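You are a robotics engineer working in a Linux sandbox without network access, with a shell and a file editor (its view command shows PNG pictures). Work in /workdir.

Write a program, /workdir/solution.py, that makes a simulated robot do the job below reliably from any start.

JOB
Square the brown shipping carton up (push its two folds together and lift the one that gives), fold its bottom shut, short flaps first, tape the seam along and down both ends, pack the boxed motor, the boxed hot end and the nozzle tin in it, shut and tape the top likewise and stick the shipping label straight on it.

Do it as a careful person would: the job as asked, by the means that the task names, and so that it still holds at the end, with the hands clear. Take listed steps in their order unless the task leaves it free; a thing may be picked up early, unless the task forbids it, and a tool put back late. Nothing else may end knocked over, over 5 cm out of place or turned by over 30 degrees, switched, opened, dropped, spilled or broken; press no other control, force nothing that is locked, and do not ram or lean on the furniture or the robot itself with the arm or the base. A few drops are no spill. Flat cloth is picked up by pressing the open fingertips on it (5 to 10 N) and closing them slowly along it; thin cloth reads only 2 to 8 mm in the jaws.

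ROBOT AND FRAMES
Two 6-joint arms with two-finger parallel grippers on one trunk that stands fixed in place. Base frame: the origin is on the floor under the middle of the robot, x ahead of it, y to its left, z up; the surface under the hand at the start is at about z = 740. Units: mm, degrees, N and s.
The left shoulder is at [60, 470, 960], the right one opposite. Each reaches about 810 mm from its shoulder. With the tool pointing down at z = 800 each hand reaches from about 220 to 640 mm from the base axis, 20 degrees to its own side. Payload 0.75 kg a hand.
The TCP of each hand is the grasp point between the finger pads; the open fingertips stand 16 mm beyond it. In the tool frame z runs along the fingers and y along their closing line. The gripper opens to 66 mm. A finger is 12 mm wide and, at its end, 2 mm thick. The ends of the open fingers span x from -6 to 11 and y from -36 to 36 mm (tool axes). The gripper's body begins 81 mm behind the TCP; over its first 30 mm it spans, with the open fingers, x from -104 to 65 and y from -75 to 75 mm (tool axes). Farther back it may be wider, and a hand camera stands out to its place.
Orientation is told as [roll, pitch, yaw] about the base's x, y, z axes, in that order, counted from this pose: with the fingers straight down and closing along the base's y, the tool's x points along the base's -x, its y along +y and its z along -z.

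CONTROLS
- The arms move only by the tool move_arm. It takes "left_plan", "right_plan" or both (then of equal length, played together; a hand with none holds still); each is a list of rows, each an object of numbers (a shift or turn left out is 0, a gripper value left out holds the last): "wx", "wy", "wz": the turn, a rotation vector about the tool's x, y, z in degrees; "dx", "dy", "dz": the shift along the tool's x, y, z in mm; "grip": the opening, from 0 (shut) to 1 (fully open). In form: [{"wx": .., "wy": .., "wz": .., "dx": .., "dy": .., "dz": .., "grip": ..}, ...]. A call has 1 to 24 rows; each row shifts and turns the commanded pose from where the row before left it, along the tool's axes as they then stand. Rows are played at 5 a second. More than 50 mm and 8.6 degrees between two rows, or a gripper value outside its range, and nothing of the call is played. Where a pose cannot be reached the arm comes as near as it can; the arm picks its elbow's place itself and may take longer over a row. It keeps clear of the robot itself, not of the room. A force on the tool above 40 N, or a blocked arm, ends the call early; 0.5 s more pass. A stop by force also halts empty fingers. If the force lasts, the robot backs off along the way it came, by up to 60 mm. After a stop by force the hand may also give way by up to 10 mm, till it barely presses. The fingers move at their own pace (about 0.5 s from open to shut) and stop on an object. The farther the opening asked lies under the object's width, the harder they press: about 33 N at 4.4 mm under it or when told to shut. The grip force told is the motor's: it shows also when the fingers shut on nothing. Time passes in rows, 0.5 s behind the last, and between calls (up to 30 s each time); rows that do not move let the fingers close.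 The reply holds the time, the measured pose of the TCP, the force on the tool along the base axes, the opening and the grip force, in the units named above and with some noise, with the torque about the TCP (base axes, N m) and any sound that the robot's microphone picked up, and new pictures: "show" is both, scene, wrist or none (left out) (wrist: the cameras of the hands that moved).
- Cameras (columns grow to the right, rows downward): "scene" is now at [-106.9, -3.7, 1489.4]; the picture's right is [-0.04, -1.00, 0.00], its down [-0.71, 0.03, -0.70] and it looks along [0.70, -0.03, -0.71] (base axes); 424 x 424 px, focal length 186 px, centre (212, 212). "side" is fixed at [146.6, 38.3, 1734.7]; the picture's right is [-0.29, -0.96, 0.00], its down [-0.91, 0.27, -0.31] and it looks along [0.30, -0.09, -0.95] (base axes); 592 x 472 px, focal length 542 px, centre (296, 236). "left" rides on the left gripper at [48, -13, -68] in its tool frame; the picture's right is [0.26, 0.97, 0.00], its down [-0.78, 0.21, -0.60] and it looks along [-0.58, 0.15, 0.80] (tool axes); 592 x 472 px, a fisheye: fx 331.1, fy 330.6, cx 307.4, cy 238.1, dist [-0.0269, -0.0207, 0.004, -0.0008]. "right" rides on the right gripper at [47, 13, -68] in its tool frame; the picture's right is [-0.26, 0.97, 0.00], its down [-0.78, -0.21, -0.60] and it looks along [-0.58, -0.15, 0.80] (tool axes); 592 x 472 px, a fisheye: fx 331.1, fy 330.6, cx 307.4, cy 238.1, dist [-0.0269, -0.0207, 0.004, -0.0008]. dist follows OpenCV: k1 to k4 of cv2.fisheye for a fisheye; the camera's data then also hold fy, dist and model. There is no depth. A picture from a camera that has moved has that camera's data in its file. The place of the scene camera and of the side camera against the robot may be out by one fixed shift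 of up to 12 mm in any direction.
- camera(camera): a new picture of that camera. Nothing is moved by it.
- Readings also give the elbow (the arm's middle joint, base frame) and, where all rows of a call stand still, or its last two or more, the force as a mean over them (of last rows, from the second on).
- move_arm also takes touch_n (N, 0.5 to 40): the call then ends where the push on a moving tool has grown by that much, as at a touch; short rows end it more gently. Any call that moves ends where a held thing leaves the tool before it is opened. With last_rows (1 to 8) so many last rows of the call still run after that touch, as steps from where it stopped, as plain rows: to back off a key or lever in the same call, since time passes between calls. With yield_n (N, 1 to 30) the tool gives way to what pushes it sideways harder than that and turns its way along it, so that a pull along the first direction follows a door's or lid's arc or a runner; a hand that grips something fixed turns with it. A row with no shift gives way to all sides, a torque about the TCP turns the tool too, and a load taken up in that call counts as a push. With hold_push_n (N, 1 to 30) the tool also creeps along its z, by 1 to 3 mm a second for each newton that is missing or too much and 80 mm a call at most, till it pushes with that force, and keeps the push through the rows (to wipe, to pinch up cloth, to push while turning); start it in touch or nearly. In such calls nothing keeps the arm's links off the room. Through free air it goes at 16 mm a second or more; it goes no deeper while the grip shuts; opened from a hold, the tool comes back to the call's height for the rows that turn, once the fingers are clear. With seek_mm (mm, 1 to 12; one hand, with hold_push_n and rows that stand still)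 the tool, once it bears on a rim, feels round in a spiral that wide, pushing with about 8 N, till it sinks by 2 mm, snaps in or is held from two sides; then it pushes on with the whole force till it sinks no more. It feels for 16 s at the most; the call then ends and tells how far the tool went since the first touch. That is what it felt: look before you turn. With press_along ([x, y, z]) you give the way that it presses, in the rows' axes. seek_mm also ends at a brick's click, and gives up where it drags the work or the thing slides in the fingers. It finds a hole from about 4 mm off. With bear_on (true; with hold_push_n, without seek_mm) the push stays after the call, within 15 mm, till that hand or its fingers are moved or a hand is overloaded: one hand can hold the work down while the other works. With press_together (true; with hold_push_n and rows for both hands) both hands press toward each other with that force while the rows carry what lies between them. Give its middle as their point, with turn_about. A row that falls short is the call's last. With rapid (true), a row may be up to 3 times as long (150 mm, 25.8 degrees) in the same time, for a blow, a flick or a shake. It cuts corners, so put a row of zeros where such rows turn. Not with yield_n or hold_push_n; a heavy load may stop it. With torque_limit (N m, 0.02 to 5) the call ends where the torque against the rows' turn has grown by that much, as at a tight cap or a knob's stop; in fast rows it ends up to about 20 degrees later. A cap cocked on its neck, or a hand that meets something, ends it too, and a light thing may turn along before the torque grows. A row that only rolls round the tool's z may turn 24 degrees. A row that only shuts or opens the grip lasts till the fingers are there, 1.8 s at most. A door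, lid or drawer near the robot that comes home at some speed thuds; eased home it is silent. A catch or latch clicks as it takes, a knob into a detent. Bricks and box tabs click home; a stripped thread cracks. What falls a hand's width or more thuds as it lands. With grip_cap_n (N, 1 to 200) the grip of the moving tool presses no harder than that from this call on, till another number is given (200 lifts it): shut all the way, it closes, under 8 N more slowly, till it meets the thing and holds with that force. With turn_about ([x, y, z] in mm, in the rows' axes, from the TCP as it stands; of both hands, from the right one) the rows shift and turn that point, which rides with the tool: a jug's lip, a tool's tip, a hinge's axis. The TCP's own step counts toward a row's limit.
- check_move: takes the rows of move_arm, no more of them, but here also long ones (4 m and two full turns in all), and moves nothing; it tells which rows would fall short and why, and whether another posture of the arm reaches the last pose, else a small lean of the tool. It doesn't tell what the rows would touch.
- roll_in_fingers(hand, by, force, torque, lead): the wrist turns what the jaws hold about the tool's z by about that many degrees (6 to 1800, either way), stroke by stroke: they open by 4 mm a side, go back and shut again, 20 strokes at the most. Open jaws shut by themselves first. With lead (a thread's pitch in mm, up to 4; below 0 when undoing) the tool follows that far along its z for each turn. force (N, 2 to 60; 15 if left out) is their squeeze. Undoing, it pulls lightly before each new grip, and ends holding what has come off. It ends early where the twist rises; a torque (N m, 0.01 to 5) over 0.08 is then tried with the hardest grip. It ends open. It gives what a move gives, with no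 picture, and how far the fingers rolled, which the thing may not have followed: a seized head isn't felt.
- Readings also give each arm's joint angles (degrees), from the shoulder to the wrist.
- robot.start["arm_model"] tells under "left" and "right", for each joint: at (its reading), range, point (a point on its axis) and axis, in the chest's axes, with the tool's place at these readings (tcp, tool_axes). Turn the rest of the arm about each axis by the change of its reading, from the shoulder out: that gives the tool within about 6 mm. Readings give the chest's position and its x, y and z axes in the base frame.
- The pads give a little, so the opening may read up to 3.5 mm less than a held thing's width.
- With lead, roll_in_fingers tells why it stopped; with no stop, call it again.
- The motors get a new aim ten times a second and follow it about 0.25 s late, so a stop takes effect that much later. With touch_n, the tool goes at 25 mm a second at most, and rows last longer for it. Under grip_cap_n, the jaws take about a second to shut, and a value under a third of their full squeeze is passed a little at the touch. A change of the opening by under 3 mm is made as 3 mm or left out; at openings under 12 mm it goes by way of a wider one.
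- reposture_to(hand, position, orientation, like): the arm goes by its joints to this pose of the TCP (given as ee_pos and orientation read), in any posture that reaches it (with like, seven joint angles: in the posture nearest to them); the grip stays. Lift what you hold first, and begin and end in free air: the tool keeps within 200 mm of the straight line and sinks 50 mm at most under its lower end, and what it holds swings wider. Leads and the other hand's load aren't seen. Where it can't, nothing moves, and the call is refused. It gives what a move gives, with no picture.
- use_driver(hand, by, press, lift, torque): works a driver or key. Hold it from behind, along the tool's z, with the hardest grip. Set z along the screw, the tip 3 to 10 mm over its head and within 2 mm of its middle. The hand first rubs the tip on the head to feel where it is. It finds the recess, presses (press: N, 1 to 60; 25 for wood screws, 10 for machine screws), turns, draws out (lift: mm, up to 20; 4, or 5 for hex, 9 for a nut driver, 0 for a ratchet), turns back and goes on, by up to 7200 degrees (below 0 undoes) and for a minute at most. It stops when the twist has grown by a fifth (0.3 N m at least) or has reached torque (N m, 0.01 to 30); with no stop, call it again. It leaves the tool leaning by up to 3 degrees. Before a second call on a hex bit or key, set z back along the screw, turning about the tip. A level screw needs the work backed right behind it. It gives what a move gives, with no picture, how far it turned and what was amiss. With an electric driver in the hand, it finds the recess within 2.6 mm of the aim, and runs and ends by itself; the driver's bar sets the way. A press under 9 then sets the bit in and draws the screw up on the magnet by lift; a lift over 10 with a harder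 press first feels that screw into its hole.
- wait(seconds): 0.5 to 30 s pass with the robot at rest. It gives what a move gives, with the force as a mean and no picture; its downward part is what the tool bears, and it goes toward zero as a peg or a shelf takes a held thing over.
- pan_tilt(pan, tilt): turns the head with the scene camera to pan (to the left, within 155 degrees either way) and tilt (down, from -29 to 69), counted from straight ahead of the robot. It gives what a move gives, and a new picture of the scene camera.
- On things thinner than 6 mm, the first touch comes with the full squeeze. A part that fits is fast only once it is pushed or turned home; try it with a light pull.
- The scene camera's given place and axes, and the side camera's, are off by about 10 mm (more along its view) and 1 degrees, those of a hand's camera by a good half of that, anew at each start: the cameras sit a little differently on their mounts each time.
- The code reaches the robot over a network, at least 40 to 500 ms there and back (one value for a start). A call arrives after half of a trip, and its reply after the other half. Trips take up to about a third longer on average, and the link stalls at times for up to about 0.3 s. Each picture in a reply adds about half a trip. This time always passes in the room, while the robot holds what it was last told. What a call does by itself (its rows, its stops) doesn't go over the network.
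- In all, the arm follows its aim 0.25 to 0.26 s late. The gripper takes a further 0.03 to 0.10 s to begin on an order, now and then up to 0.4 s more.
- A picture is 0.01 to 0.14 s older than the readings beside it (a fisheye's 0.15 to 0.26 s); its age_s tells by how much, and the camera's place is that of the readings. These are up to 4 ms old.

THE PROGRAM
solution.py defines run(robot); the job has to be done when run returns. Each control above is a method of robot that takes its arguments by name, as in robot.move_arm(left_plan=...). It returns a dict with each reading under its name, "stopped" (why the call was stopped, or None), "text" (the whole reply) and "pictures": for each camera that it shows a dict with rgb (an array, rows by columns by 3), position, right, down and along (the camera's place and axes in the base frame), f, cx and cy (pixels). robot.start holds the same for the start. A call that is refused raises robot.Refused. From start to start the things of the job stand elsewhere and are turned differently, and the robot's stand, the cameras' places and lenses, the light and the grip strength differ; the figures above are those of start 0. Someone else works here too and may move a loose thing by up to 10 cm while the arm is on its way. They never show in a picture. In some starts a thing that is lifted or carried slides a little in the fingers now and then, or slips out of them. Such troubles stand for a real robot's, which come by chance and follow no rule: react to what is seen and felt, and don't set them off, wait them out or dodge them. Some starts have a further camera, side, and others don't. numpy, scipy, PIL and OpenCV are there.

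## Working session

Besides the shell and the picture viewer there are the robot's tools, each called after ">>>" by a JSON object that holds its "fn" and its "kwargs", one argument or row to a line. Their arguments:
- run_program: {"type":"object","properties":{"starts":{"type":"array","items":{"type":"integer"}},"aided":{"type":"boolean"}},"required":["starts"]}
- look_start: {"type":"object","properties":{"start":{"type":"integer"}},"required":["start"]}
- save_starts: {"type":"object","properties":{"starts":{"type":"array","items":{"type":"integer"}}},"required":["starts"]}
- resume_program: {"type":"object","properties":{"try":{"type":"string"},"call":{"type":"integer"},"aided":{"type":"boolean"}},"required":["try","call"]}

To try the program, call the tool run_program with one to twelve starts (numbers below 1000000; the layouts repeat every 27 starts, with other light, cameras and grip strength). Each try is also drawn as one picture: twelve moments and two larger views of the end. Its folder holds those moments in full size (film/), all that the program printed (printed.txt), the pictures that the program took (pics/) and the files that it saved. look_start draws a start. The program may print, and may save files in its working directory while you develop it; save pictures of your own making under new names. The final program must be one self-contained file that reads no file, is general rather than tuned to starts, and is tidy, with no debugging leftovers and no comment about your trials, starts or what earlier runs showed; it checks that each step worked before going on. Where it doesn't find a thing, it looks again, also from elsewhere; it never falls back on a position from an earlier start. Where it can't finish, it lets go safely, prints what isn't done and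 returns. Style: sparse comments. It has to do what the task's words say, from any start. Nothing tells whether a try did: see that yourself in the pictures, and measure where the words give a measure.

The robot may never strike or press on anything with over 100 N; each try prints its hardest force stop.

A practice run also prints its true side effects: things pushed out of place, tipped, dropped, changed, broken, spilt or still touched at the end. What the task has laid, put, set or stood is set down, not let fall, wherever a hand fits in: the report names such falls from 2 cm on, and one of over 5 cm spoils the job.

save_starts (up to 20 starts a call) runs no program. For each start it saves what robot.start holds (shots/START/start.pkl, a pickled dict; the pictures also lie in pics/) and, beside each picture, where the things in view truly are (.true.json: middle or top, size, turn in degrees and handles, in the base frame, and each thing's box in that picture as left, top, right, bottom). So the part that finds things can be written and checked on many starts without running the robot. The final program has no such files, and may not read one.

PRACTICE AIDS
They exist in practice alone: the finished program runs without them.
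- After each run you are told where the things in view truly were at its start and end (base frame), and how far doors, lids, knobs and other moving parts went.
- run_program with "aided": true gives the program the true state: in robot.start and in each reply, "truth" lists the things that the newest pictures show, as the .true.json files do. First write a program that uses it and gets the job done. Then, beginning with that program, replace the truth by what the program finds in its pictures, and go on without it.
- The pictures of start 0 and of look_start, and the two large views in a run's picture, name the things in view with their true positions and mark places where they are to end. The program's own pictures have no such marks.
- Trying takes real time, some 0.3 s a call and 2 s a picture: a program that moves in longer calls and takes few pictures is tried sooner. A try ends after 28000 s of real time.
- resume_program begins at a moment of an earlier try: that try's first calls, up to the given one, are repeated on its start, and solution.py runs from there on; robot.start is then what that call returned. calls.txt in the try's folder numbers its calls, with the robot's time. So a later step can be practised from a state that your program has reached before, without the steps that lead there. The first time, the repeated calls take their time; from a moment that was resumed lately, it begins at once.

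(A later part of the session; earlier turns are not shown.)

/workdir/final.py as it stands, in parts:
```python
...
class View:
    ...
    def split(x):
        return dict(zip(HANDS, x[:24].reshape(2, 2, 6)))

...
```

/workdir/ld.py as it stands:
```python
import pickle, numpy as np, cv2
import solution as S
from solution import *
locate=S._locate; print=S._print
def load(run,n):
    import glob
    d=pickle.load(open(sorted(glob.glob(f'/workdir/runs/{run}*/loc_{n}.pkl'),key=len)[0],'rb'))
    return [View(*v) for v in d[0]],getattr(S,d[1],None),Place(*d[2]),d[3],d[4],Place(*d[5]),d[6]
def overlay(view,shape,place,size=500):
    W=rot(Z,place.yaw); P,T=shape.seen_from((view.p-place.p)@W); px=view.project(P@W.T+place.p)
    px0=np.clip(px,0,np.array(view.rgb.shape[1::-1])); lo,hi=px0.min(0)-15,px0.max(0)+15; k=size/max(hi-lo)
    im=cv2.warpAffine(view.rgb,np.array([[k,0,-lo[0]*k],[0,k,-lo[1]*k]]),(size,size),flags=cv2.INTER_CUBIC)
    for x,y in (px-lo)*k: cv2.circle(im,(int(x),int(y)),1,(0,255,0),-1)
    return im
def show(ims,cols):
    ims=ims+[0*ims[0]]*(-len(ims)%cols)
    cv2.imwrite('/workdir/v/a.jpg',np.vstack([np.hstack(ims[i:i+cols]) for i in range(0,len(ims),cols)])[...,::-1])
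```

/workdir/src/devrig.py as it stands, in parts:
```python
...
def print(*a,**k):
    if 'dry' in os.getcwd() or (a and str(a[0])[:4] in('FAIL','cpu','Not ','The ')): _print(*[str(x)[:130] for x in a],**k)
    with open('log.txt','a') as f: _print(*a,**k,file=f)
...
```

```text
truly, at the end (base frame, mm): brown shipping carton middle [466.0, 19.0, 792.0], turned -88.0 degrees; boxed motor middle [349.0, 11.0, 766.0], turned -86.0 degrees; boxed hot end middle [432.0, 10.0, 762.0], turned -90.0 degrees; nozzle tin middle [387.0, 82.0, 759.0], turned -99.0 degrees; shipping label middle [389.0, -43.0, 845.0], turned -90.0 degrees; label feeder middle [429.0, -420.0, 791.0], turned -94.0 degrees; order board middle [449.0, 334.0, 747.0], turned -91.0 degrees; packing tool board middle [472.0, -355.0, 747.0], turned -94.0 degrees; red tape gun middle [474.0, -259.0, 783.0], turned -2.0 degrees; brown shipping carton left wall middle [386.0, 125.0, 792.0], turned to 87.4 degrees (shut 90.0, open 0.0); brown shipping carton left top flap middle [389.0, 87.0, 839.0], turned to 89.9 degrees (shut 90.0, open 0.0); brown shipping carton right wall middle [393.0, -98.0, 792.0], turned to 87.4 degrees (shut 90.0, open 0.0); brown shipping carton right top flap middle [390.0, -60.0, 839.0], turned to 89.9 degrees (shut 90.0, open 0.0); grey work t-shirt middle [522.0, 632.0, 784.0], its own corners (two of the hem, then the upper outer ends) [[428.0, 624.0, 743.0], [532.0, 651.0, 742.0], [441.0, 504.0, 752.0], [453.0, 692.0, 741.0]], the middle of its top edge [632.0, 600.0, 745.0], 12% lying open
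truly, parts that move: brown shipping carton back bottom flap turns from 90 (shut) to 0 (open) degrees: 0 at the start, -24.7 to 90.3 on the way, 90 at the end; brown shipping carton front bottom flap turns from 90 (shut) to 0 (open) degrees: 0 at the start, -3 to 90.3 on the way, 90 at the end; brown shipping carton left bottom flap turns from 90 (shut) to 0 (open) degrees: 0 at the start, -1.3 to 155.6 on the way, 89.7 at the end; brown shipping carton back wall turns from 90 (shut) to 0 (open) degrees: 178 at the start, 45 to 178 on the way, 92.6 at the end; brown shipping carton left wall turns from 90 (shut) to 0 (open) degrees: 2 at the start, 2 to 135 on the way, 87.4 at the end; brown shipping carton back top flap turns from 90 (shut) to 0 (open) degrees: 0 at the start, -59.9 to 90.3 on the way, 90.2 at the end; brown shipping carton front top flap turns from 90 (shut) to 0 (open) degrees: 0 at the start, -60.5 to 90.4 on the way, 90.2 at the end; brown shipping carton left top flap turns from 90 (shut) to 0 (open) degrees: 0 at the start, -1.2 to 152.2 on the way, 89.9 at the end
The carton is packed, taped and labelled.

start 3017: the program ran to its end; ended at 1416 s after 656 calls; force stops 0; side effects: none; picture: runs/113_start3017/film.png
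truly, at the start (base frame, mm): brown shipping carton middle [457.0, 66.0, 742.0], turned -86.0 degrees; boxed motor middle [561.0, 385.0, 775.0], turned -64.0 degrees; brown shipping carton inside top [412.0, 63.0, 818.0], turned -86.0 degrees; boxed hot end middle [475.0, 352.0, 769.0], turned -73.0 degrees; nozzle tin middle [393.0, 316.0, 766.0], turned -69.0 degrees; shipping label middle [399.0, -441.0, 829.0], turned -98.0 degrees; brown shipping carton back bottom flap middle [379.0, -90.0, 751.0], turned to 0.0 degrees (shut 90.0, open 0.0); brown shipping carton back wall middle [468.0, -84.0, 751.0], turned to 178.0 degrees (shut 90.0, open 0.0); order board middle [477.0, 353.0, 747.0], turned -69.0 degrees; brown shipping carton front bottom flap middle [368.0, 60.0, 742.0], turned to 0.0 degrees (shut 90.0, open 0.0); brown shipping carton left bottom flap middle [370.0, 95.0, 748.0], turned to 0.0 degrees (shut 90.0, open 0.0); brown shipping carton back top flap middle [556.0, -77.0, 751.0], turned to 0.0 degrees (shut 90.0, open 0.0); brown shipping carton left wall middle [454.0, 101.0, 748.0], turned to 2.0 degrees (shut 90.0, open 0.0); red tape gun middle [481.0, -302.0, 783.0], turned -6.0 degrees; brown shipping carton left top flap middle [539.0, 107.0, 748.0], turned to 0.0 degrees (shut 90.0, open 0.0); brown shipping carton front top flap middle [545.0, 72.0, 742.0], turned to 0.0 degrees (shut 90.0, open 0.0)
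truly, at the end (base frame, mm): brown shipping carton middle [465.0, 23.0, 792.0], turned -88.0 degrees; boxed motor middle [347.0, 16.0, 766.0], turned -87.0 degrees; boxed hot end middle [429.0, 11.0, 762.0], turned -88.0 degrees; nozzle tin middle [385.0, 85.0, 759.0], turned -78.0 degrees; shipping label middle [388.0, -42.0, 845.0], turned -89.0 degrees; label feeder middle [425.0, -445.0, 791.0], turned -98.0 degrees; packing tool board middle [473.0, -382.0, 747.0], turned -98.0 degrees; red tape gun middle [482.0, -288.0, 783.0], turned -7.0 degrees; order board middle [477.0, 353.0, 747.0], turned -69.0 degrees; brown shipping carton left wall middle [384.0, 128.0, 792.0], turned to 87.4 degrees (shut 90.0, open 0.0); brown shipping carton left top flap middle [387.0, 90.0, 839.0], turned to 90.0 degrees (shut 90.0, open 0.0); brown shipping carton right wall middle [394.0, -95.0, 792.0], turned to 87.4 degrees (shut 90.0, open 0.0); brown shipping carton right top flap middle [390.0, -57.0, 839.0], turned to 90.0 degrees (shut 90.0, open 0.0); grey work t-shirt middle [522.0, 632.0, 784.0], its own corners (two of the hem, then the upper outer ends) [[428.0, 624.0, 743.0], [532.0, 651.0, 742.0], [441.0, 504.0, 752.0], [453.0, 692.0, 741.0]], the middle of its top edge [632.0, 600.0, 745.0], 12% lying open
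truly, parts that move: brown shipping carton back bottom flap turns from 90 (shut) to 0 (open) degrees: 0 at the start, -22.6 to 90.3 on the way, 90 at the end; brown shipping carton back wall turns from 90 (shut) to 0 (open) degrees: 178 at the start, 45 to 178 on the way, 92.6 at the end; brown shipping carton front bottom flap turns from 90 (shut) to 0 (open) degrees: 0 at the start, -2.9 to 90.3 on the way, 90 at the end; brown shipping carton left bottom flap turns from 90 (shut) to 0 (open) degrees: 0 at the start, -0.7 to 155 on the way, 89.7 at the end; brown shipping carton back top flap turns from 90 (shut) to 0 (open) degrees: 0 at the start, -58.1 to 90.4 on the way, 90.2 at the end; brown shipping carton left wall turns from 90 (shut) to 0 (open) degrees: 2 at the start, 2 to 135 on the way, 87.4 at the end; brown shipping carton left top flap turns from 90 (shut) to 0 (open) degrees: 0 at the start, -0.9 to 151.9 on the way, 90 at the end; brown shipping carton front top flap turns from 90 (shut) to 0 (open) degrees: 0 at the start, -63.1 to 90.4 on the way, 90.3 at the end
The carton is packed, taped and labelled.

start 3018: the program ran to its end; ended at 1453 s after 592 calls; force stops 0; side effects: none; picture: runs/113_start3018/film.png
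truly, at the start (base frame, mm): brown shipping carton middle [453.0, 93.0, 742.0], turned -87.0 degrees; boxed motor middle [538.0, 312.0, 775.0], turned -90.0 degrees; brown shipping carton inside top [409.0, 91.0, 818.0], turned -87.0 degrees; boxed hot end middle [446.0, 321.0, 769.0], turned -99.0 degrees; nozzle tin middle [356.0, 325.0, 766.0], turned -95.0 degrees; shipping label middle [419.0, -405.0, 829.0], turned -99.0 degrees; brown shipping carton back bottom flap middle [371.0, -61.0, 751.0], turned to 0.0 degrees (shut 90.0, open 0.0); brown shipping carton back wall middle [460.0, -57.0, 751.0], turned to 178.0 degrees (shut 90.0, open 0.0); brown shipping carton front bottom flap middle [365.0, 89.0, 742.0], turned to 0.0 degrees (shut 90.0, open 0.0); brown shipping carton left bottom flap middle [367.0, 124.0, 748.0], turned to 0.0 degrees (shut 90.0, open 0.0); brown shipping carton left wall middle [452.0, 128.0, 748.0], turned to 2.0 degrees (shut 90.0, open 0.0); brown shipping carton back top flap middle [549.0, -53.0, 751.0], turned to 0.0 degrees (shut 90.0, open 0.0); order board middle [448.0, 321.0, 747.0], turned -95.0 degrees; brown shipping carton front top flap middle [542.0, 97.0, 742.0], turned to 0.0 degrees (shut 90.0, open 0.0); brown shipping carton left top flap middle [537.0, 132.0, 748.0], turned to 0.0 degrees (shut 90.0, open 0.0); red tape gun middle [505.0, -268.0, 783.0], turned -7.0 degrees
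truly, at the end (base frame, mm): brown shipping carton middle [468.0, 24.0, 792.0], turned -88.0 degrees; boxed motor middle [349.0, 15.0, 766.0], turned -86.0 degrees; boxed hot end middle [431.0, 14.0, 762.0], turned -88.0 degrees; nozzle tin middle [388.0, 81.0, 759.0], turned -104.0 degrees; shipping label middle [388.0, -39.0, 845.0], turned -88.0 degrees; label feeder middle [414.0, -414.0, 791.0], turned -106.0 degrees; order board middle [448.0, 321.0, 747.0], turned -95.0 degrees; packing tool board middle [494.0, -348.0, 747.0], turned -99.0 degrees; red tape gun middle [508.0, -249.0, 783.0], turned -7.0 degrees; brown shipping carton left wall middle [386.0, 129.0, 792.0], turned to 87.4 degrees (shut 90.0, open 0.0); brown shipping carton left top flap middle [389.0, 91.0, 839.0], turned to 90.0 degrees (shut 90.0, open 0.0); brown shipping carton right wall middle [396.0, -95.0, 792.0], turned to 87.4 degrees (shut 90.0, open 0.0); brown shipping carton right top flap middle [393.0, -57.0, 839.0], turned to 90.0 degrees (shut 90.0, open 0.0); grey work t-shirt middle [522.0, 632.0, 784.0], its own corners (two of the hem, then the upper outer ends) [[428.0, 624.0, 743.0], [532.0, 651.0, 742.0], [441.0, 504.0, 752.0], [453.0, 692.0, 741.0]], the middle of its top edge [632.0, 600.0, 745.0], 12% lying open; brown shipping carton back top flap middle [353.0, 12.0, 843.0], turned to 90.2 degrees (shut 90.0, open 0.0)
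truly, parts that move: brown shipping carton back bottom flap turns from 90 (shut) to 0 (open) degrees: 0 at the start, -21.6 to 90.4 on the way, 90 at the end; brown shipping carton back wall turns from 90 (shut) to 0 (open) degrees: 178 at the start, 45 to 178 on the way, 92.6 at the end; brown shipping carton front bottom flap turns from 90 (shut) to 0 (open) degrees: 0 at the start, -3.9 to 90.3 on the way, 90 at the end; brown shipping carton left bottom flap turns from 90 (shut) to 0 (open) degrees: 0 at the start, -0.3 to 155.3 on the way, 89.7 at the end; brown shipping carton left wall turns from 90 (shut) to 0 (open) degrees: 2 at the start, 2 to 135 on the way, 87.4 at the end; brown shipping carton back top flap turns from 90 (shut) to 0 (open) degrees: 0 at the start, -60.1 to 90.3 on the way, 90.2 at the end; brown shipping carton front top flap turns from 90 (shut) to 0 (open) degrees: 0 at the start, -60.9 to 90.4 on the way, 90.3 at the end; brown shipping carton left top flap turns from 90 (shut) to 0 (open) degrees: 0 at the start, -1 to 152 on the way, 90 at the end
The carton is packed, taped and labelled.

start 3019: the program ran to its end; ended at 1262 s after 576 calls; force stops 0; side effects: none; picture: runs/113_start3019/film.png
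truly, at the start (base frame, mm): brown shipping carton middle [456.0, 73.0, 742.0], turned -104.0 degrees; boxed motor middle [556.0, 310.0, 775.0], turned -109.0 degrees; brown shipping carton inside top [413.0, 83.0, 818.0], turned -104.0 degrees; boxed hot end middle [472.0, 347.0, 769.0], turned -118.0 degrees; nozzle tin middle [388.0, 380.0, 766.0], turned -114.0 degrees; shipping label middle [398.0, -423.0, 829.0], turned -93.0 degrees; brown shipping carton back bottom flap middle [333.0, -51.0, 751.0], turned to 0.0 degrees (shut 90.0, open 0.0); brown shipping carton back wall middle [420.0, -73.0, 751.0], turned to 178.0 degrees (shut 90.0, open 0.0); brown shipping carton front bottom flap middle [370.0, 94.0, 742.0], turned to 0.0 degrees (shut 90.0, open 0.0); brown shipping carton back top flap middle [506.0, -94.0, 751.0], turned to 0.0 degrees (shut 90.0, open 0.0); brown shipping carton left bottom flap middle [382.0, 127.0, 748.0], turned to 0.0 degrees (shut 90.0, open 0.0); brown shipping carton left wall middle [464.0, 107.0, 748.0], turned to 2.0 degrees (shut 90.0, open 0.0); brown shipping carton front top flap middle [542.0, 51.0, 742.0], turned to 0.0 degrees (shut 90.0, open 0.0); brown shipping carton left top flap middle [547.0, 86.0, 748.0], turned to 0.0 degrees (shut 90.0, open 0.0); red tape gun middle [468.0, -277.0, 783.0], turned -1.0 degrees; order board middle [474.0, 346.0, 747.0], turned -114.0 degrees
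truly, at the end (base frame, mm): brown shipping carton middle [470.0, 27.0, 792.0], turned -86.0 degrees; boxed motor middle [351.0, 14.0, 766.0], turned -83.0 degrees; boxed hot end middle [433.0, 16.0, 762.0], turned -87.0 degrees; nozzle tin middle [389.0, 83.0, 759.0], turned -120.0 degrees; shipping label middle [393.0, -38.0, 845.0], turned -87.0 degrees; label feeder middle [424.0, -424.0, 791.0], turned -93.0 degrees; packing tool board middle [467.0, -358.0, 747.0], turned -93.0 degrees; red tape gun middle [466.0, -261.0, 783.0], turned -1.0 degrees; order board middle [474.0, 346.0, 747.0], turned -114.0 degrees; brown shipping carton left wall middle [386.0, 130.0, 792.0], turned to 87.4 degrees (shut 90.0, open 0.0); brown shipping carton left top flap middle [390.0, 92.0, 839.0], turned to 90.0 degrees (shut 90.0, open 0.0); brown shipping carton right wall middle [400.0, -93.0, 792.0], turned to 87.4 degrees (shut 90.0, open 0.0); brown shipping carton right top flap middle [396.0, -55.0, 839.0], turned to 90.0 degrees (shut 90.0, open 0.0); grey work t-shirt middle [522.0, 633.0, 784.0], its own corners (two of the hem, then the upper outer ends) [[428.0, 625.0, 743.0], [532.0, 651.0, 742.0], [441.0, 504.0, 752.0], [453.0, 692.0, 741.0]], the middle of its top edge [632.0, 601.0, 745.0], 12% lying open
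truly, parts that move: brown shipping carton back bottom flap turns from 90 (shut) to 0 (open) degrees: 0 at the start, -24.1 to 90.4 on the way, 90 at the end; brown shipping carton back wall turns from 90 (shut) to 0 (open) degrees: 178 at the start, 45 to 178 on the way, 92.6 at the end; brown shipping carton front bottom flap turns from 90 (shut) to 0 (open) degrees: 0 at the start, -2 to 90.4 on the way, 90 at the end; brown shipping carton back top flap turns from 90 (shut) to 0 (open) degrees: 0 at the start, -58.3 to 90.4 on the way, 90.2 at the end; brown shipping carton left bottom flap turns from 90 (shut) to 0 (open) degrees: 0 at the start, -1.5 to 155.9 on the way, 89.7 at the end; brown shipping carton left wall turns from 90 (shut) to 0 (open) degrees: 2 at the start, 2 to 135 on the way, 87.4 at the end; brown shipping carton front top flap turns from 90 (shut) to 0 (open) degrees: 0 at the start, -59 to 90.3 on the way, 90.3 at the end; brown shipping carton left top flap turns from 90 (shut) to 0 (open) degrees: 0 at the start, -0.8 to 152 on the way, 90 at the end
The carton is packed, taped and labelled.

start 3020: the program ran to its end; ended at 1356 s after 577 calls; force stops 0; side effects: none; picture: runs/113_start3020/film.png
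truly, at the start (base frame, mm): brown shipping carton middle [472.0, 110.0, 742.0], turned -86.0 degrees; boxed motor middle [530.0, 338.0, 775.0], turned -94.0 degrees; brown shipping carton inside top [428.0, 107.0, 818.0], turned -86.0 degrees; boxed hot end middle [439.0, 353.0, 769.0], turned -103.0 degrees; nozzle tin middle [349.0, 364.0, 766.0], turned -99.0 degrees; shipping label middle [381.0, -416.0, 829.0], turned -94.0 degrees; order board middle [441.0, 353.0, 747.0], turned -99.0 degrees; brown shipping carton left bottom flap middle [385.0, 139.0, 748.0], turned to 0.0 degrees (shut 90.0, open 0.0); brown shipping carton left wall middle [470.0, 145.0, 748.0], turned to 2.0 degrees (shut 90.0, open 0.0); brown shipping carton front bottom flap middle [384.0, 104.0, 742.0], turned to 0.0 degrees (shut 90.0, open 0.0); brown shipping carton back bottom flap middle [394.0, -45.0, 751.0], turned to 0.0 degrees (shut 90.0, open 0.0); brown shipping carton left top flap middle [555.0, 151.0, 748.0], turned to 0.0 degrees (shut 90.0, open 0.0); brown shipping carton front top flap middle [561.0, 116.0, 742.0], turned to 0.0 degrees (shut 90.0, open 0.0); brown shipping carton back wall middle [482.0, -39.0, 751.0], turned to 178.0 degrees (shut 90.0, open 0.0); red tape gun middle [455.0, -272.0, 783.0], turned -2.0 degrees; brown shipping carton back top flap middle [571.0, -33.0, 751.0], turned to 0.0 degrees (shut 90.0, open 0.0)
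truly, at the end (base frame, mm): brown shipping carton middle [474.0, 13.0, 792.0], turned -87.0 degrees; boxed motor middle [357.0, 4.0, 766.0], turned -88.0 degrees; brown shipping carton inside top [397.0, 10.0, 748.0], turned -87.0 degrees; shipping label middle [395.0, -47.0, 845.0], turned -87.0 degrees; label feeder middle [407.0, -418.0, 791.0], turned -94.0 degrees; packing tool board middle [451.0, -353.0, 747.0], turned -94.0 degrees; order board middle [441.0, 353.0, 747.0], turned -99.0 degrees; red tape gun middle [453.0, -256.0, 783.0], turned -2.0 degrees; brown shipping carton left wall middle [392.0, 118.0, 792.0], turned to 87.4 degrees (shut 90.0, open 0.0); brown shipping carton left top flap middle [396.0, 80.0, 839.0], turned to 90.0 degrees (shut 90.0, open 0.0); brown shipping carton right wall middle [402.0, -105.0, 792.0], turned to 87.4 degrees (shut 90.0, open 0.0); brown shipping carton right top flap middle [399.0, -67.0, 839.0], turned to 90.0 degrees (shut 90.0, open 0.0); grey work t-shirt middle [522.0, 632.0, 784.0], its own corners (two of the hem, then the upper outer ends) [[428.0, 624.0, 743.0], [532.0, 651.0, 742.0], [441.0, 504.0, 752.0], [453.0, 692.0, 741.0]], the middle of its top edge [632.0, 600.0, 745.0], 12% lying open
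truly, parts that move: brown shipping carton left bottom flap turns from 90 (shut) to 0 (open) degrees: 0 at the start, -1.7 to 155.3 on the way, 89.7 at the end; brown shipping carton left wall turns from 90 (shut) to 0 (open) degrees: 2 at the start, 2 to 135 on the way, 87.4 at the end; brown shipping carton front bottom flap turns from 90 (shut) to 0 (open) degrees: 0 at the start, -2.7 to 90.3 on the way, 90 at the end; brown shipping carton back bottom flap turns from 90 (shut) to 0 (open) degrees: 0 at the start, -23 to 90.3 on the way, 90 at the end; brown shipping carton left top flap turns from 90 (shut) to 0 (open) degrees: 0 at the start, -1.3 to 152.2 on the way, 90 at the end; brown shipping carton front top flap turns from 90 (shut) to 0 (open) degrees: 0 at the start, -59.1 to 90.3 on the way, 90.3 at the end; brown shipping carton back wall turns from 90 (shut) to 0 (open) degrees: 178 at the start, 45 to 178 on the way, 92.6 at the end; brown shipping carton back top flap turns from 90 (shut) to 0 (open) degrees: 0 at the start, -59.7 to 90.4 on the way, 90.2 at the end
The carton is packed, taped and labelled.

start 3021: the program ran to its end; ended at 1294 s after 600 calls; force stops 0; side effects: none; picture: runs/113_start3021/film.png
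truly, at the start (base frame, mm): brown shipping carton middle [434.0, 100.0, 742.0], turned -68.0 degrees; boxed motor middle [544.0, 331.0, 775.0], turned -102.0 degrees; brown shipping carton inside top [393.0, 83.0, 818.0], turned -68.0 degrees; boxed hot end middle [456.0, 358.0, 769.0], turned -111.0 degrees; nozzle tin middle [368.0, 380.0, 766.0], turned -107.0 degrees; shipping label middle [401.0, -418.0, 829.0], turned -83.0 degrees; order board middle [458.0, 358.0, 747.0], turned -107.0 degrees; brown shipping carton back bottom flap middle [408.0, -72.0, 751.0], turned to 0.0 degrees (shut 90.0, open 0.0); brown shipping carton front bottom flap middle [352.0, 67.0, 742.0], turned to 0.0 degrees (shut 90.0, open 0.0); brown shipping carton left bottom flap middle [342.0, 101.0, 748.0], turned to 0.0 degrees (shut 90.0, open 0.0); brown shipping carton left top flap middle [500.0, 165.0, 748.0], turned to 0.0 degrees (shut 90.0, open 0.0); brown shipping carton left wall middle [421.0, 133.0, 748.0], turned to 2.0 degrees (shut 90.0, open 0.0); brown shipping carton back wall middle [490.0, -39.0, 751.0], turned to 178.0 degrees (shut 90.0, open 0.0); brown shipping carton front top flap middle [516.0, 133.0, 742.0], turned to 0.0 degrees (shut 90.0, open 0.0); red tape gun middle [446.0, -263.0, 783.0], turned 9.0 degrees; grey work t-shirt middle [522.0, 633.0, 784.0], its own corners (two of the hem, then the upper outer ends) [[428.0, 625.0, 743.0], [532.0, 651.0, 742.0], [441.0, 504.0, 752.0], [453.0, 692.0, 741.0]], the middle of its top edge [632.0, 601.0, 745.0], 12% lying open
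truly, at the end (base frame, mm): brown shipping carton middle [476.0, 22.0, 792.0], turned -87.0 degrees; boxed motor middle [357.0, 15.0, 766.0], turned -86.0 degrees; brown shipping carton inside top [399.0, 18.0, 748.0], turned -87.0 degrees; boxed hot end middle [439.0, 10.0, 762.0], turned -87.0 degrees; nozzle tin middle [395.0, 82.0, 759.0], turned -115.0 degrees; shipping label middle [398.0, -43.0, 845.0], turned -88.0 degrees; label feeder middle [427.0, -415.0, 791.0], turned -83.0 degrees; order board middle [458.0, 358.0, 747.0], turned -107.0 degrees; packing tool board middle [458.0, -343.0, 747.0], turned -83.0 degrees; red tape gun middle [444.0, -247.0, 783.0], turned 7.0 degrees; brown shipping carton left wall middle [394.0, 127.0, 792.0], turned to 87.4 degrees (shut 90.0, open 0.0); brown shipping carton left top flap middle [397.0, 89.0, 839.0], turned to 90.0 degrees (shut 90.0, open 0.0); grey work t-shirt middle [522.0, 633.0, 784.0], its own corners (two of the hem, then the upper outer ends) [[428.0, 625.0, 743.0], [532.0, 651.0, 742.0], [441.0, 504.0, 752.0], [453.0, 692.0, 741.0]], the middle of its top edge [632.0, 601.0, 745.0], 12% lying open; brown shipping carton right wall middle [405.0, -97.0, 792.0], turned to 87.4 degrees (shut 90.0, open 0.0); brown shipping carton right top flap middle [402.0, -59.0, 839.0], turned to 90.0 degrees (shut 90.0, open 0.0)
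truly, parts that move: brown shipping carton back bottom flap turns from 90 (shut) to 0 (open) degrees: 0 at the start, -24 to 90.4 on the way, 90 at the end; brown shipping carton front bottom flap turns from 90 (shut) to 0 (open) degrees: 0 at the start, -2.8 to 90.3 on the way, 90 at the end; brown shipping carton left bottom flap turns from 90 (shut) to 0 (open) degrees: 0 at the start, -1.5 to 154.8 on the way, 89.7 at the end; brown shipping carton left top flap turns from 90 (shut) to 0 (open) degrees: 0 at the start, -1.3 to 151.4 on the way, 90 at the end; brown shipping carton left wall turns from 90 (shut) to 0 (open) degrees: 2 at the start, 2 to 135 on the way, 87.4 at the end; brown shipping carton back wall turns from 90 (shut) to 0 (open) degrees: 178 at the start, 45 to 178 on the way, 92.6 at the end; brown shipping carton front top flap turns from 90 (shut) to 0 (open) degrees: 0 at the start, -61.2 to 90.4 on the way, 90.3 at the end; brown shipping carton right bottom flap turns from 90 (shut) to 0 (open) degrees: -0 at the start, -1.9 to 151.3 on the way, 89.7 at the end
The carton is packed, taped and labelled.

start 3022: the program ran to its end; ended at 1360 s after 601 calls; force stops 0; side effects: none; picture: runs/113_start3022/film.png
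truly, at the start (base frame, mm): brown shipping carton middle [411.0, 81.0, 742.0], turned -88.0 degrees; boxed motor middle [559.0, 348.0, 775.0], turned -73.0 degrees; brown shipping carton inside top [367.0, 80.0, 818.0], turned -88.0 degrees; boxed hot end middle [469.0, 328.0, 769.0], turned -82.0 degrees; nozzle tin middle [382.0, 305.0, 766.0], turned -78.0 degrees; shipping label middle [446.0, -445.0, 829.0], turned -84.0 degrees; brown shipping carton back bottom flap middle [327.0, -71.0, 751.0], turned to 0.0 degrees (shut 90.0, open 0.0); brown shipping carton back wall middle [416.0, -69.0, 751.0], turned to 178.0 degrees (shut 90.0, open 0.0); brown shipping carton front bottom flap middle [323.0, 78.0, 742.0], turned to 0.0 degrees (shut 90.0, open 0.0); brown shipping carton left bottom flap middle [326.0, 114.0, 748.0], turned to 0.0 degrees (shut 90.0, open 0.0); brown shipping carton back top flap middle [505.0, -66.0, 751.0], turned to 0.0 degrees (shut 90.0, open 0.0); brown shipping carton left wall middle [410.0, 116.0, 748.0], turned to 2.0 degrees (shut 90.0, open 0.0); brown shipping carton front top flap middle [500.0, 84.0, 742.0], turned to 0.0 degrees (shut 90.0, open 0.0); brown shipping carton left top flap middle [495.0, 119.0, 748.0], turned to 0.0 degrees (shut 90.0, open 0.0); order board middle [471.0, 329.0, 747.0], turned -78.0 degrees; red tape gun middle [492.0, -291.0, 783.0], turned 8.0 degrees
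truly, at the end (base frame, mm): brown shipping carton middle [476.0, 11.0, 792.0], turned -88.0 degrees; boxed motor middle [355.0, 1.0, 766.0], turned -87.0 degrees; boxed hot end middle [440.0, -2.0, 762.0], turned -88.0 degrees; nozzle tin middle [399.0, 69.0, 759.0], turned -87.0 degrees; shipping label middle [399.0, -51.0, 845.0], turned -89.0 degrees; label feeder middle [472.0, -443.0, 791.0], turned -84.0 degrees; order board middle [471.0, 329.0, 747.0], turned -78.0 degrees; red tape gun middle [487.0, -275.0, 783.0], turned 9.0 degrees; packing tool board middle [503.0, -371.0, 747.0], turned -84.0 degrees; brown shipping carton left wall middle [395.0, 116.0, 792.0], turned to 87.4 degrees (shut 90.0, open 0.0); brown shipping carton left top flap middle [398.0, 78.0, 839.0], turned to 90.0 degrees (shut 90.0, open 0.0); brown shipping carton right wall middle [405.0, -107.0, 792.0], turned to 87.4 degrees (shut 90.0, open 0.0); brown shipping carton right top flap middle [401.0, -69.0, 839.0], turned to 90.0 degrees (shut 90.0, open 0.0); grey work t-shirt middle [522.0, 633.0, 784.0], its own corners (two of the hem, then the upper outer ends) [[428.0, 625.0, 743.0], [532.0, 651.0, 742.0], [441.0, 504.0, 752.0], [453.0, 692.0, 741.0]], the middle of its top edge [632.0, 601.0, 745.0], 12% lying open
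truly, parts that move: brown shipping carton back bottom flap turns from 90 (shut) to 0 (open) degrees: 0 at the start, -22.8 to 90.4 on the way, 90 at the end; brown shipping carton back wall turns from 90 (shut) to 0 (open) degrees: 178 at the start, 45 to 178 on the way, 92.6 at the end; brown shipping carton front bottom flap turns from 90 (shut) to 0 (open) degrees: 0 at the start, -3.1 to 90.4 on the way, 90 at the end; brown shipping carton left bottom flap turns from 90 (shut) to 0 (open) degrees: 0 at the start, -2.8 to 155.5 on the way, 89.7 at the end; brown shipping carton back top flap turns from 90 (shut) to 0 (open) degrees: 0 at the start, -60.1 to 90.4 on the way, 90.2 at the end; brown shipping carton left wall turns from 90 (shut) to 0 (open) degrees: 2 at the start, 2 to 135 on the way, 87.4 at the end; brown shipping carton front top flap turns from 90 (shut) to 0 (open) degrees: 0 at the start, -60.7 to 90.4 on the way, 90.3 at the end; brown shipping carton left top flap turns from 90 (shut) to 0 (open) degrees: 0 at the start, -1.3 to 152.2 on the way, 90 at the end
The carton is packed, taped and labelled.
```

```bash
cd /workdir; cat tv.py; ls runs/113_start3011 runs/113_start3011/film; for d in runs/113_*; do echo $d $(cat $d/printed.txt | head -3) $(grep -c . $d/calls.txt); done; cut -d' ' -f4- runs/113_start3012/calls.txt | sort | uniq -c | sort -rn | head
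```

```text
# tape views from runs: tapes(run) -> list of (carton, top, views(2 far + 2 ends))
from ld import *
import glob,os,json,re
def camfiles(d):
    calls=[l.split() for l in open(d+'/calls.txt') if l[0].isdigit()]
    cams=[int(c[0]) for c in calls if c[3]=='camera']
    P=sorted((f for f in os.listdir(d+'/pics') if f.endswith('png')),key=lambda f:int(f.split('_')[0]))
    return dict(zip(cams,[d+'/pics/'+f for f in P[len(P)-len(cams):]]))
def tapes(d):
    L=[l for l in pickle.load(open(d+'/log.pkl','rb')) if l[0]=='seam_is_taped']
    M=pickle.load(open(sorted(glob.glob(d+'/mark_*.pkl'),key=lambda f:int(f.split('_')[-1][:-4]))[-1],'rb'))
    cf=camfiles(d); out=[]; last=None; k=0
    for line in open(d+'/log.txt'):
        if ' SEE ' in line: last=int(line.split()[0][1:])
        if line.startswith('TAPE'):
            views,model,g,a,kw,f,T=load(os.path.basename(d)+'/' [:0],last) if 0 else (lambda p:([View(*v) for v in p[0]],p[1],0,0,0,Place(*p[5]),p[6]))(pickle.load(open(d+f'/loc_{last}.pkl','rb')))
            nxt=[c for c in cf if c>last][:2]; ends=[]
            for c,l in zip(nxt,L[2*k:2*k+2]):
                h=l[1]; pic=json.load(open(cf[c][:-3]+'json')); pic['rgb']=cv2.imread(cf[c])[...,::-1].copy(); v=View(pic)
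                p,R=corrected(v,h,l[5]-M['zero'][h],M['zero'][h],M['mount'][h]); ends.append(View(pic,p+M['shift'],R,M['masks'][h]))
            k+=1; out.append((os.path.basename(d)+f':{last}',f,179. if model=='upside_down' else 105.,views[:2],ends))
    return out
if __name__=='__main__':
    import sys
    ims=[]
    for d in sorted(glob.glob(f'runs/{sys.argv[1]}_*')):
        seen=set()
        for name,c,top,far,ends in tapes(d):
            if top in seen: continue
            seen.add(top); row=[]
            for h,v in zip(HANDS,ends):
                P=patch(c.at(-113.5*SIDE[h],0,top-35),-45*Z,75*c.across,1); row.append(v.sample(P))
            im=np.hstack(row); cv2.putText(im,name[9:],(2,10),0,.4,(255,255,0)); im[[10,50,70],::8]=255; ims.append(np.pad(im,((1,1),(2,2),(0,0))))
    show(ims,4)
runs/113_start3011:
calls.txt
film
film.png
pics
printed.txt
solution.py

runs/113_start3011/film:
00_0s.png
01_102s.png
02_246s.png
03_456s.png
04_609s.png
05_760s.png
06_891s.png
07_1018s.png
08_1131s.png
09_1203s.png
10_1238s.png
11_1324s.png
runs/113_start3011 The carton is packed, taped and labelled. 610
runs/113_start3012 The carton is packed, taped and labelled. 672
runs/113_start3013 The carton is packed, taped and labelled. 575
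runs/113_start3014 The carton is packed, taped and labelled. 575
runs/113_start3015 The carton is packed, taped and labelled. 618
runs/113_start3016 The carton is packed, taped and labelled. 606
runs/113_start3017 The carton is packed, taped and labelled. 656
runs/113_start3018 The carton is packed, taped and labelled. 592
runs/113_start3019 The carton is packed, taped and labelled. 576
runs/113_start3020 The carton is packed, taped and labelled. 577
runs/113_start3021 The carton is packed, taped and labelled. 600
runs/113_start3022 The carton is packed, taped and labelled. 601
    474 move_arm
    165 camera
     33 reposture_to
```

View /workdir/runs/113_start3012/film.png

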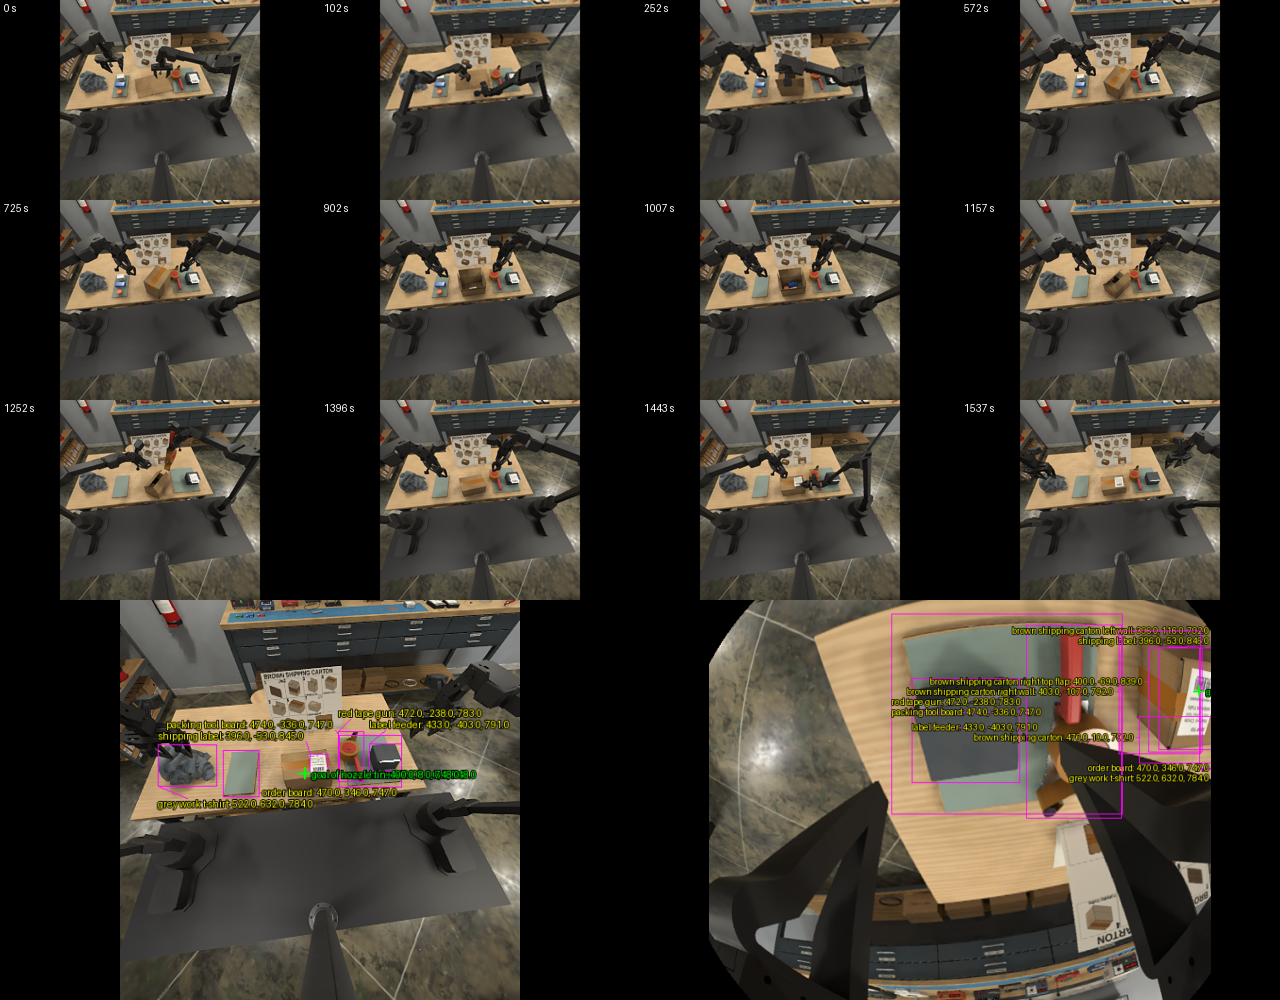

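```bash
cd /workdir && cat > ends.py <<'E'
# ends.py RUN [from to] : end-wall pictures (left,right pairs) of clean runs
import sys,os,glob,cv2,numpy as np
def camfiles(d):
    calls=[l.split() for l in open(d+'/calls.txt') if l[0].isdigit()]
    cams=[int(c[0]) for c in calls if c[3]=='camera']
    P=sorted((f for f in os.listdir(d+'/pics') if f.endswith('png')),key=lambda f:int(f.split('_')[0]))
    return dict(zip(cams,[d+'/pics/'+f for f in P[len(P)-len(cams):]]))
rows=[]
D=sorted(glob.glob(f'runs/{sys.argv[1]}_*'))
if len(sys.argv)>2: D=D[int(sys.argv[2]):int(sys.argv[3])]
for d in D:
    cf=camfiles(d)
    pairs=[c for c in cf if c-1 not in cf and c+1 in cf and c+2 not in cf and 'left' in cf[c] and 'right' in cf[c+1]]
    print(d,pairs)
    row=[]
    for c in pairs:
        for k in (0,1):
            im=cv2.resize(cv2.imread(cf[c+k]),None,fx=.7,fy=.7,interpolation=cv2.INTER_AREA)
            cv2.putText(im,f'{d[-4:]}:{c+k}',(3,16),0,.55,(0,255,255),2); row.append(im)
    while len(row)%4: row.append(0*row[0])
    rows+= [np.hstack(row[i:i+4]) for i in range(0,len(row),4)]
cv2.imwrite('v/a.jpg',np.vstack(rows))
E
./py ends.py 113 0 12 && ./py ends.py 113 0 4 >/dev/null && cp v/a.jpg v/e1.jpg && ./py ends.py 113 4 8 >/dev/null && cp v/a.jpg v/e2.jpg && ./py ends.py 113 8 12 >/dev/null && cp v/a.jpg v/e3.jpg
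```

```text
runs/113_start3011 [230, 525]
runs/113_start3012 [231, 295, 592]
runs/113_start3013 [223, 501]
runs/113_start3014 [219, 497]
runs/113_start3015 [239, 541]
runs/113_start3016 [234, 525]
runs/113_start3017 [232, 298, 580]
runs/113_start3018 [231, 515]
runs/113_start3019 [226, 503]
runs/113_start3020 [222, 506]
runs/113_start3021 [231, 523]
runs/113_start3022 [219, 523]
```

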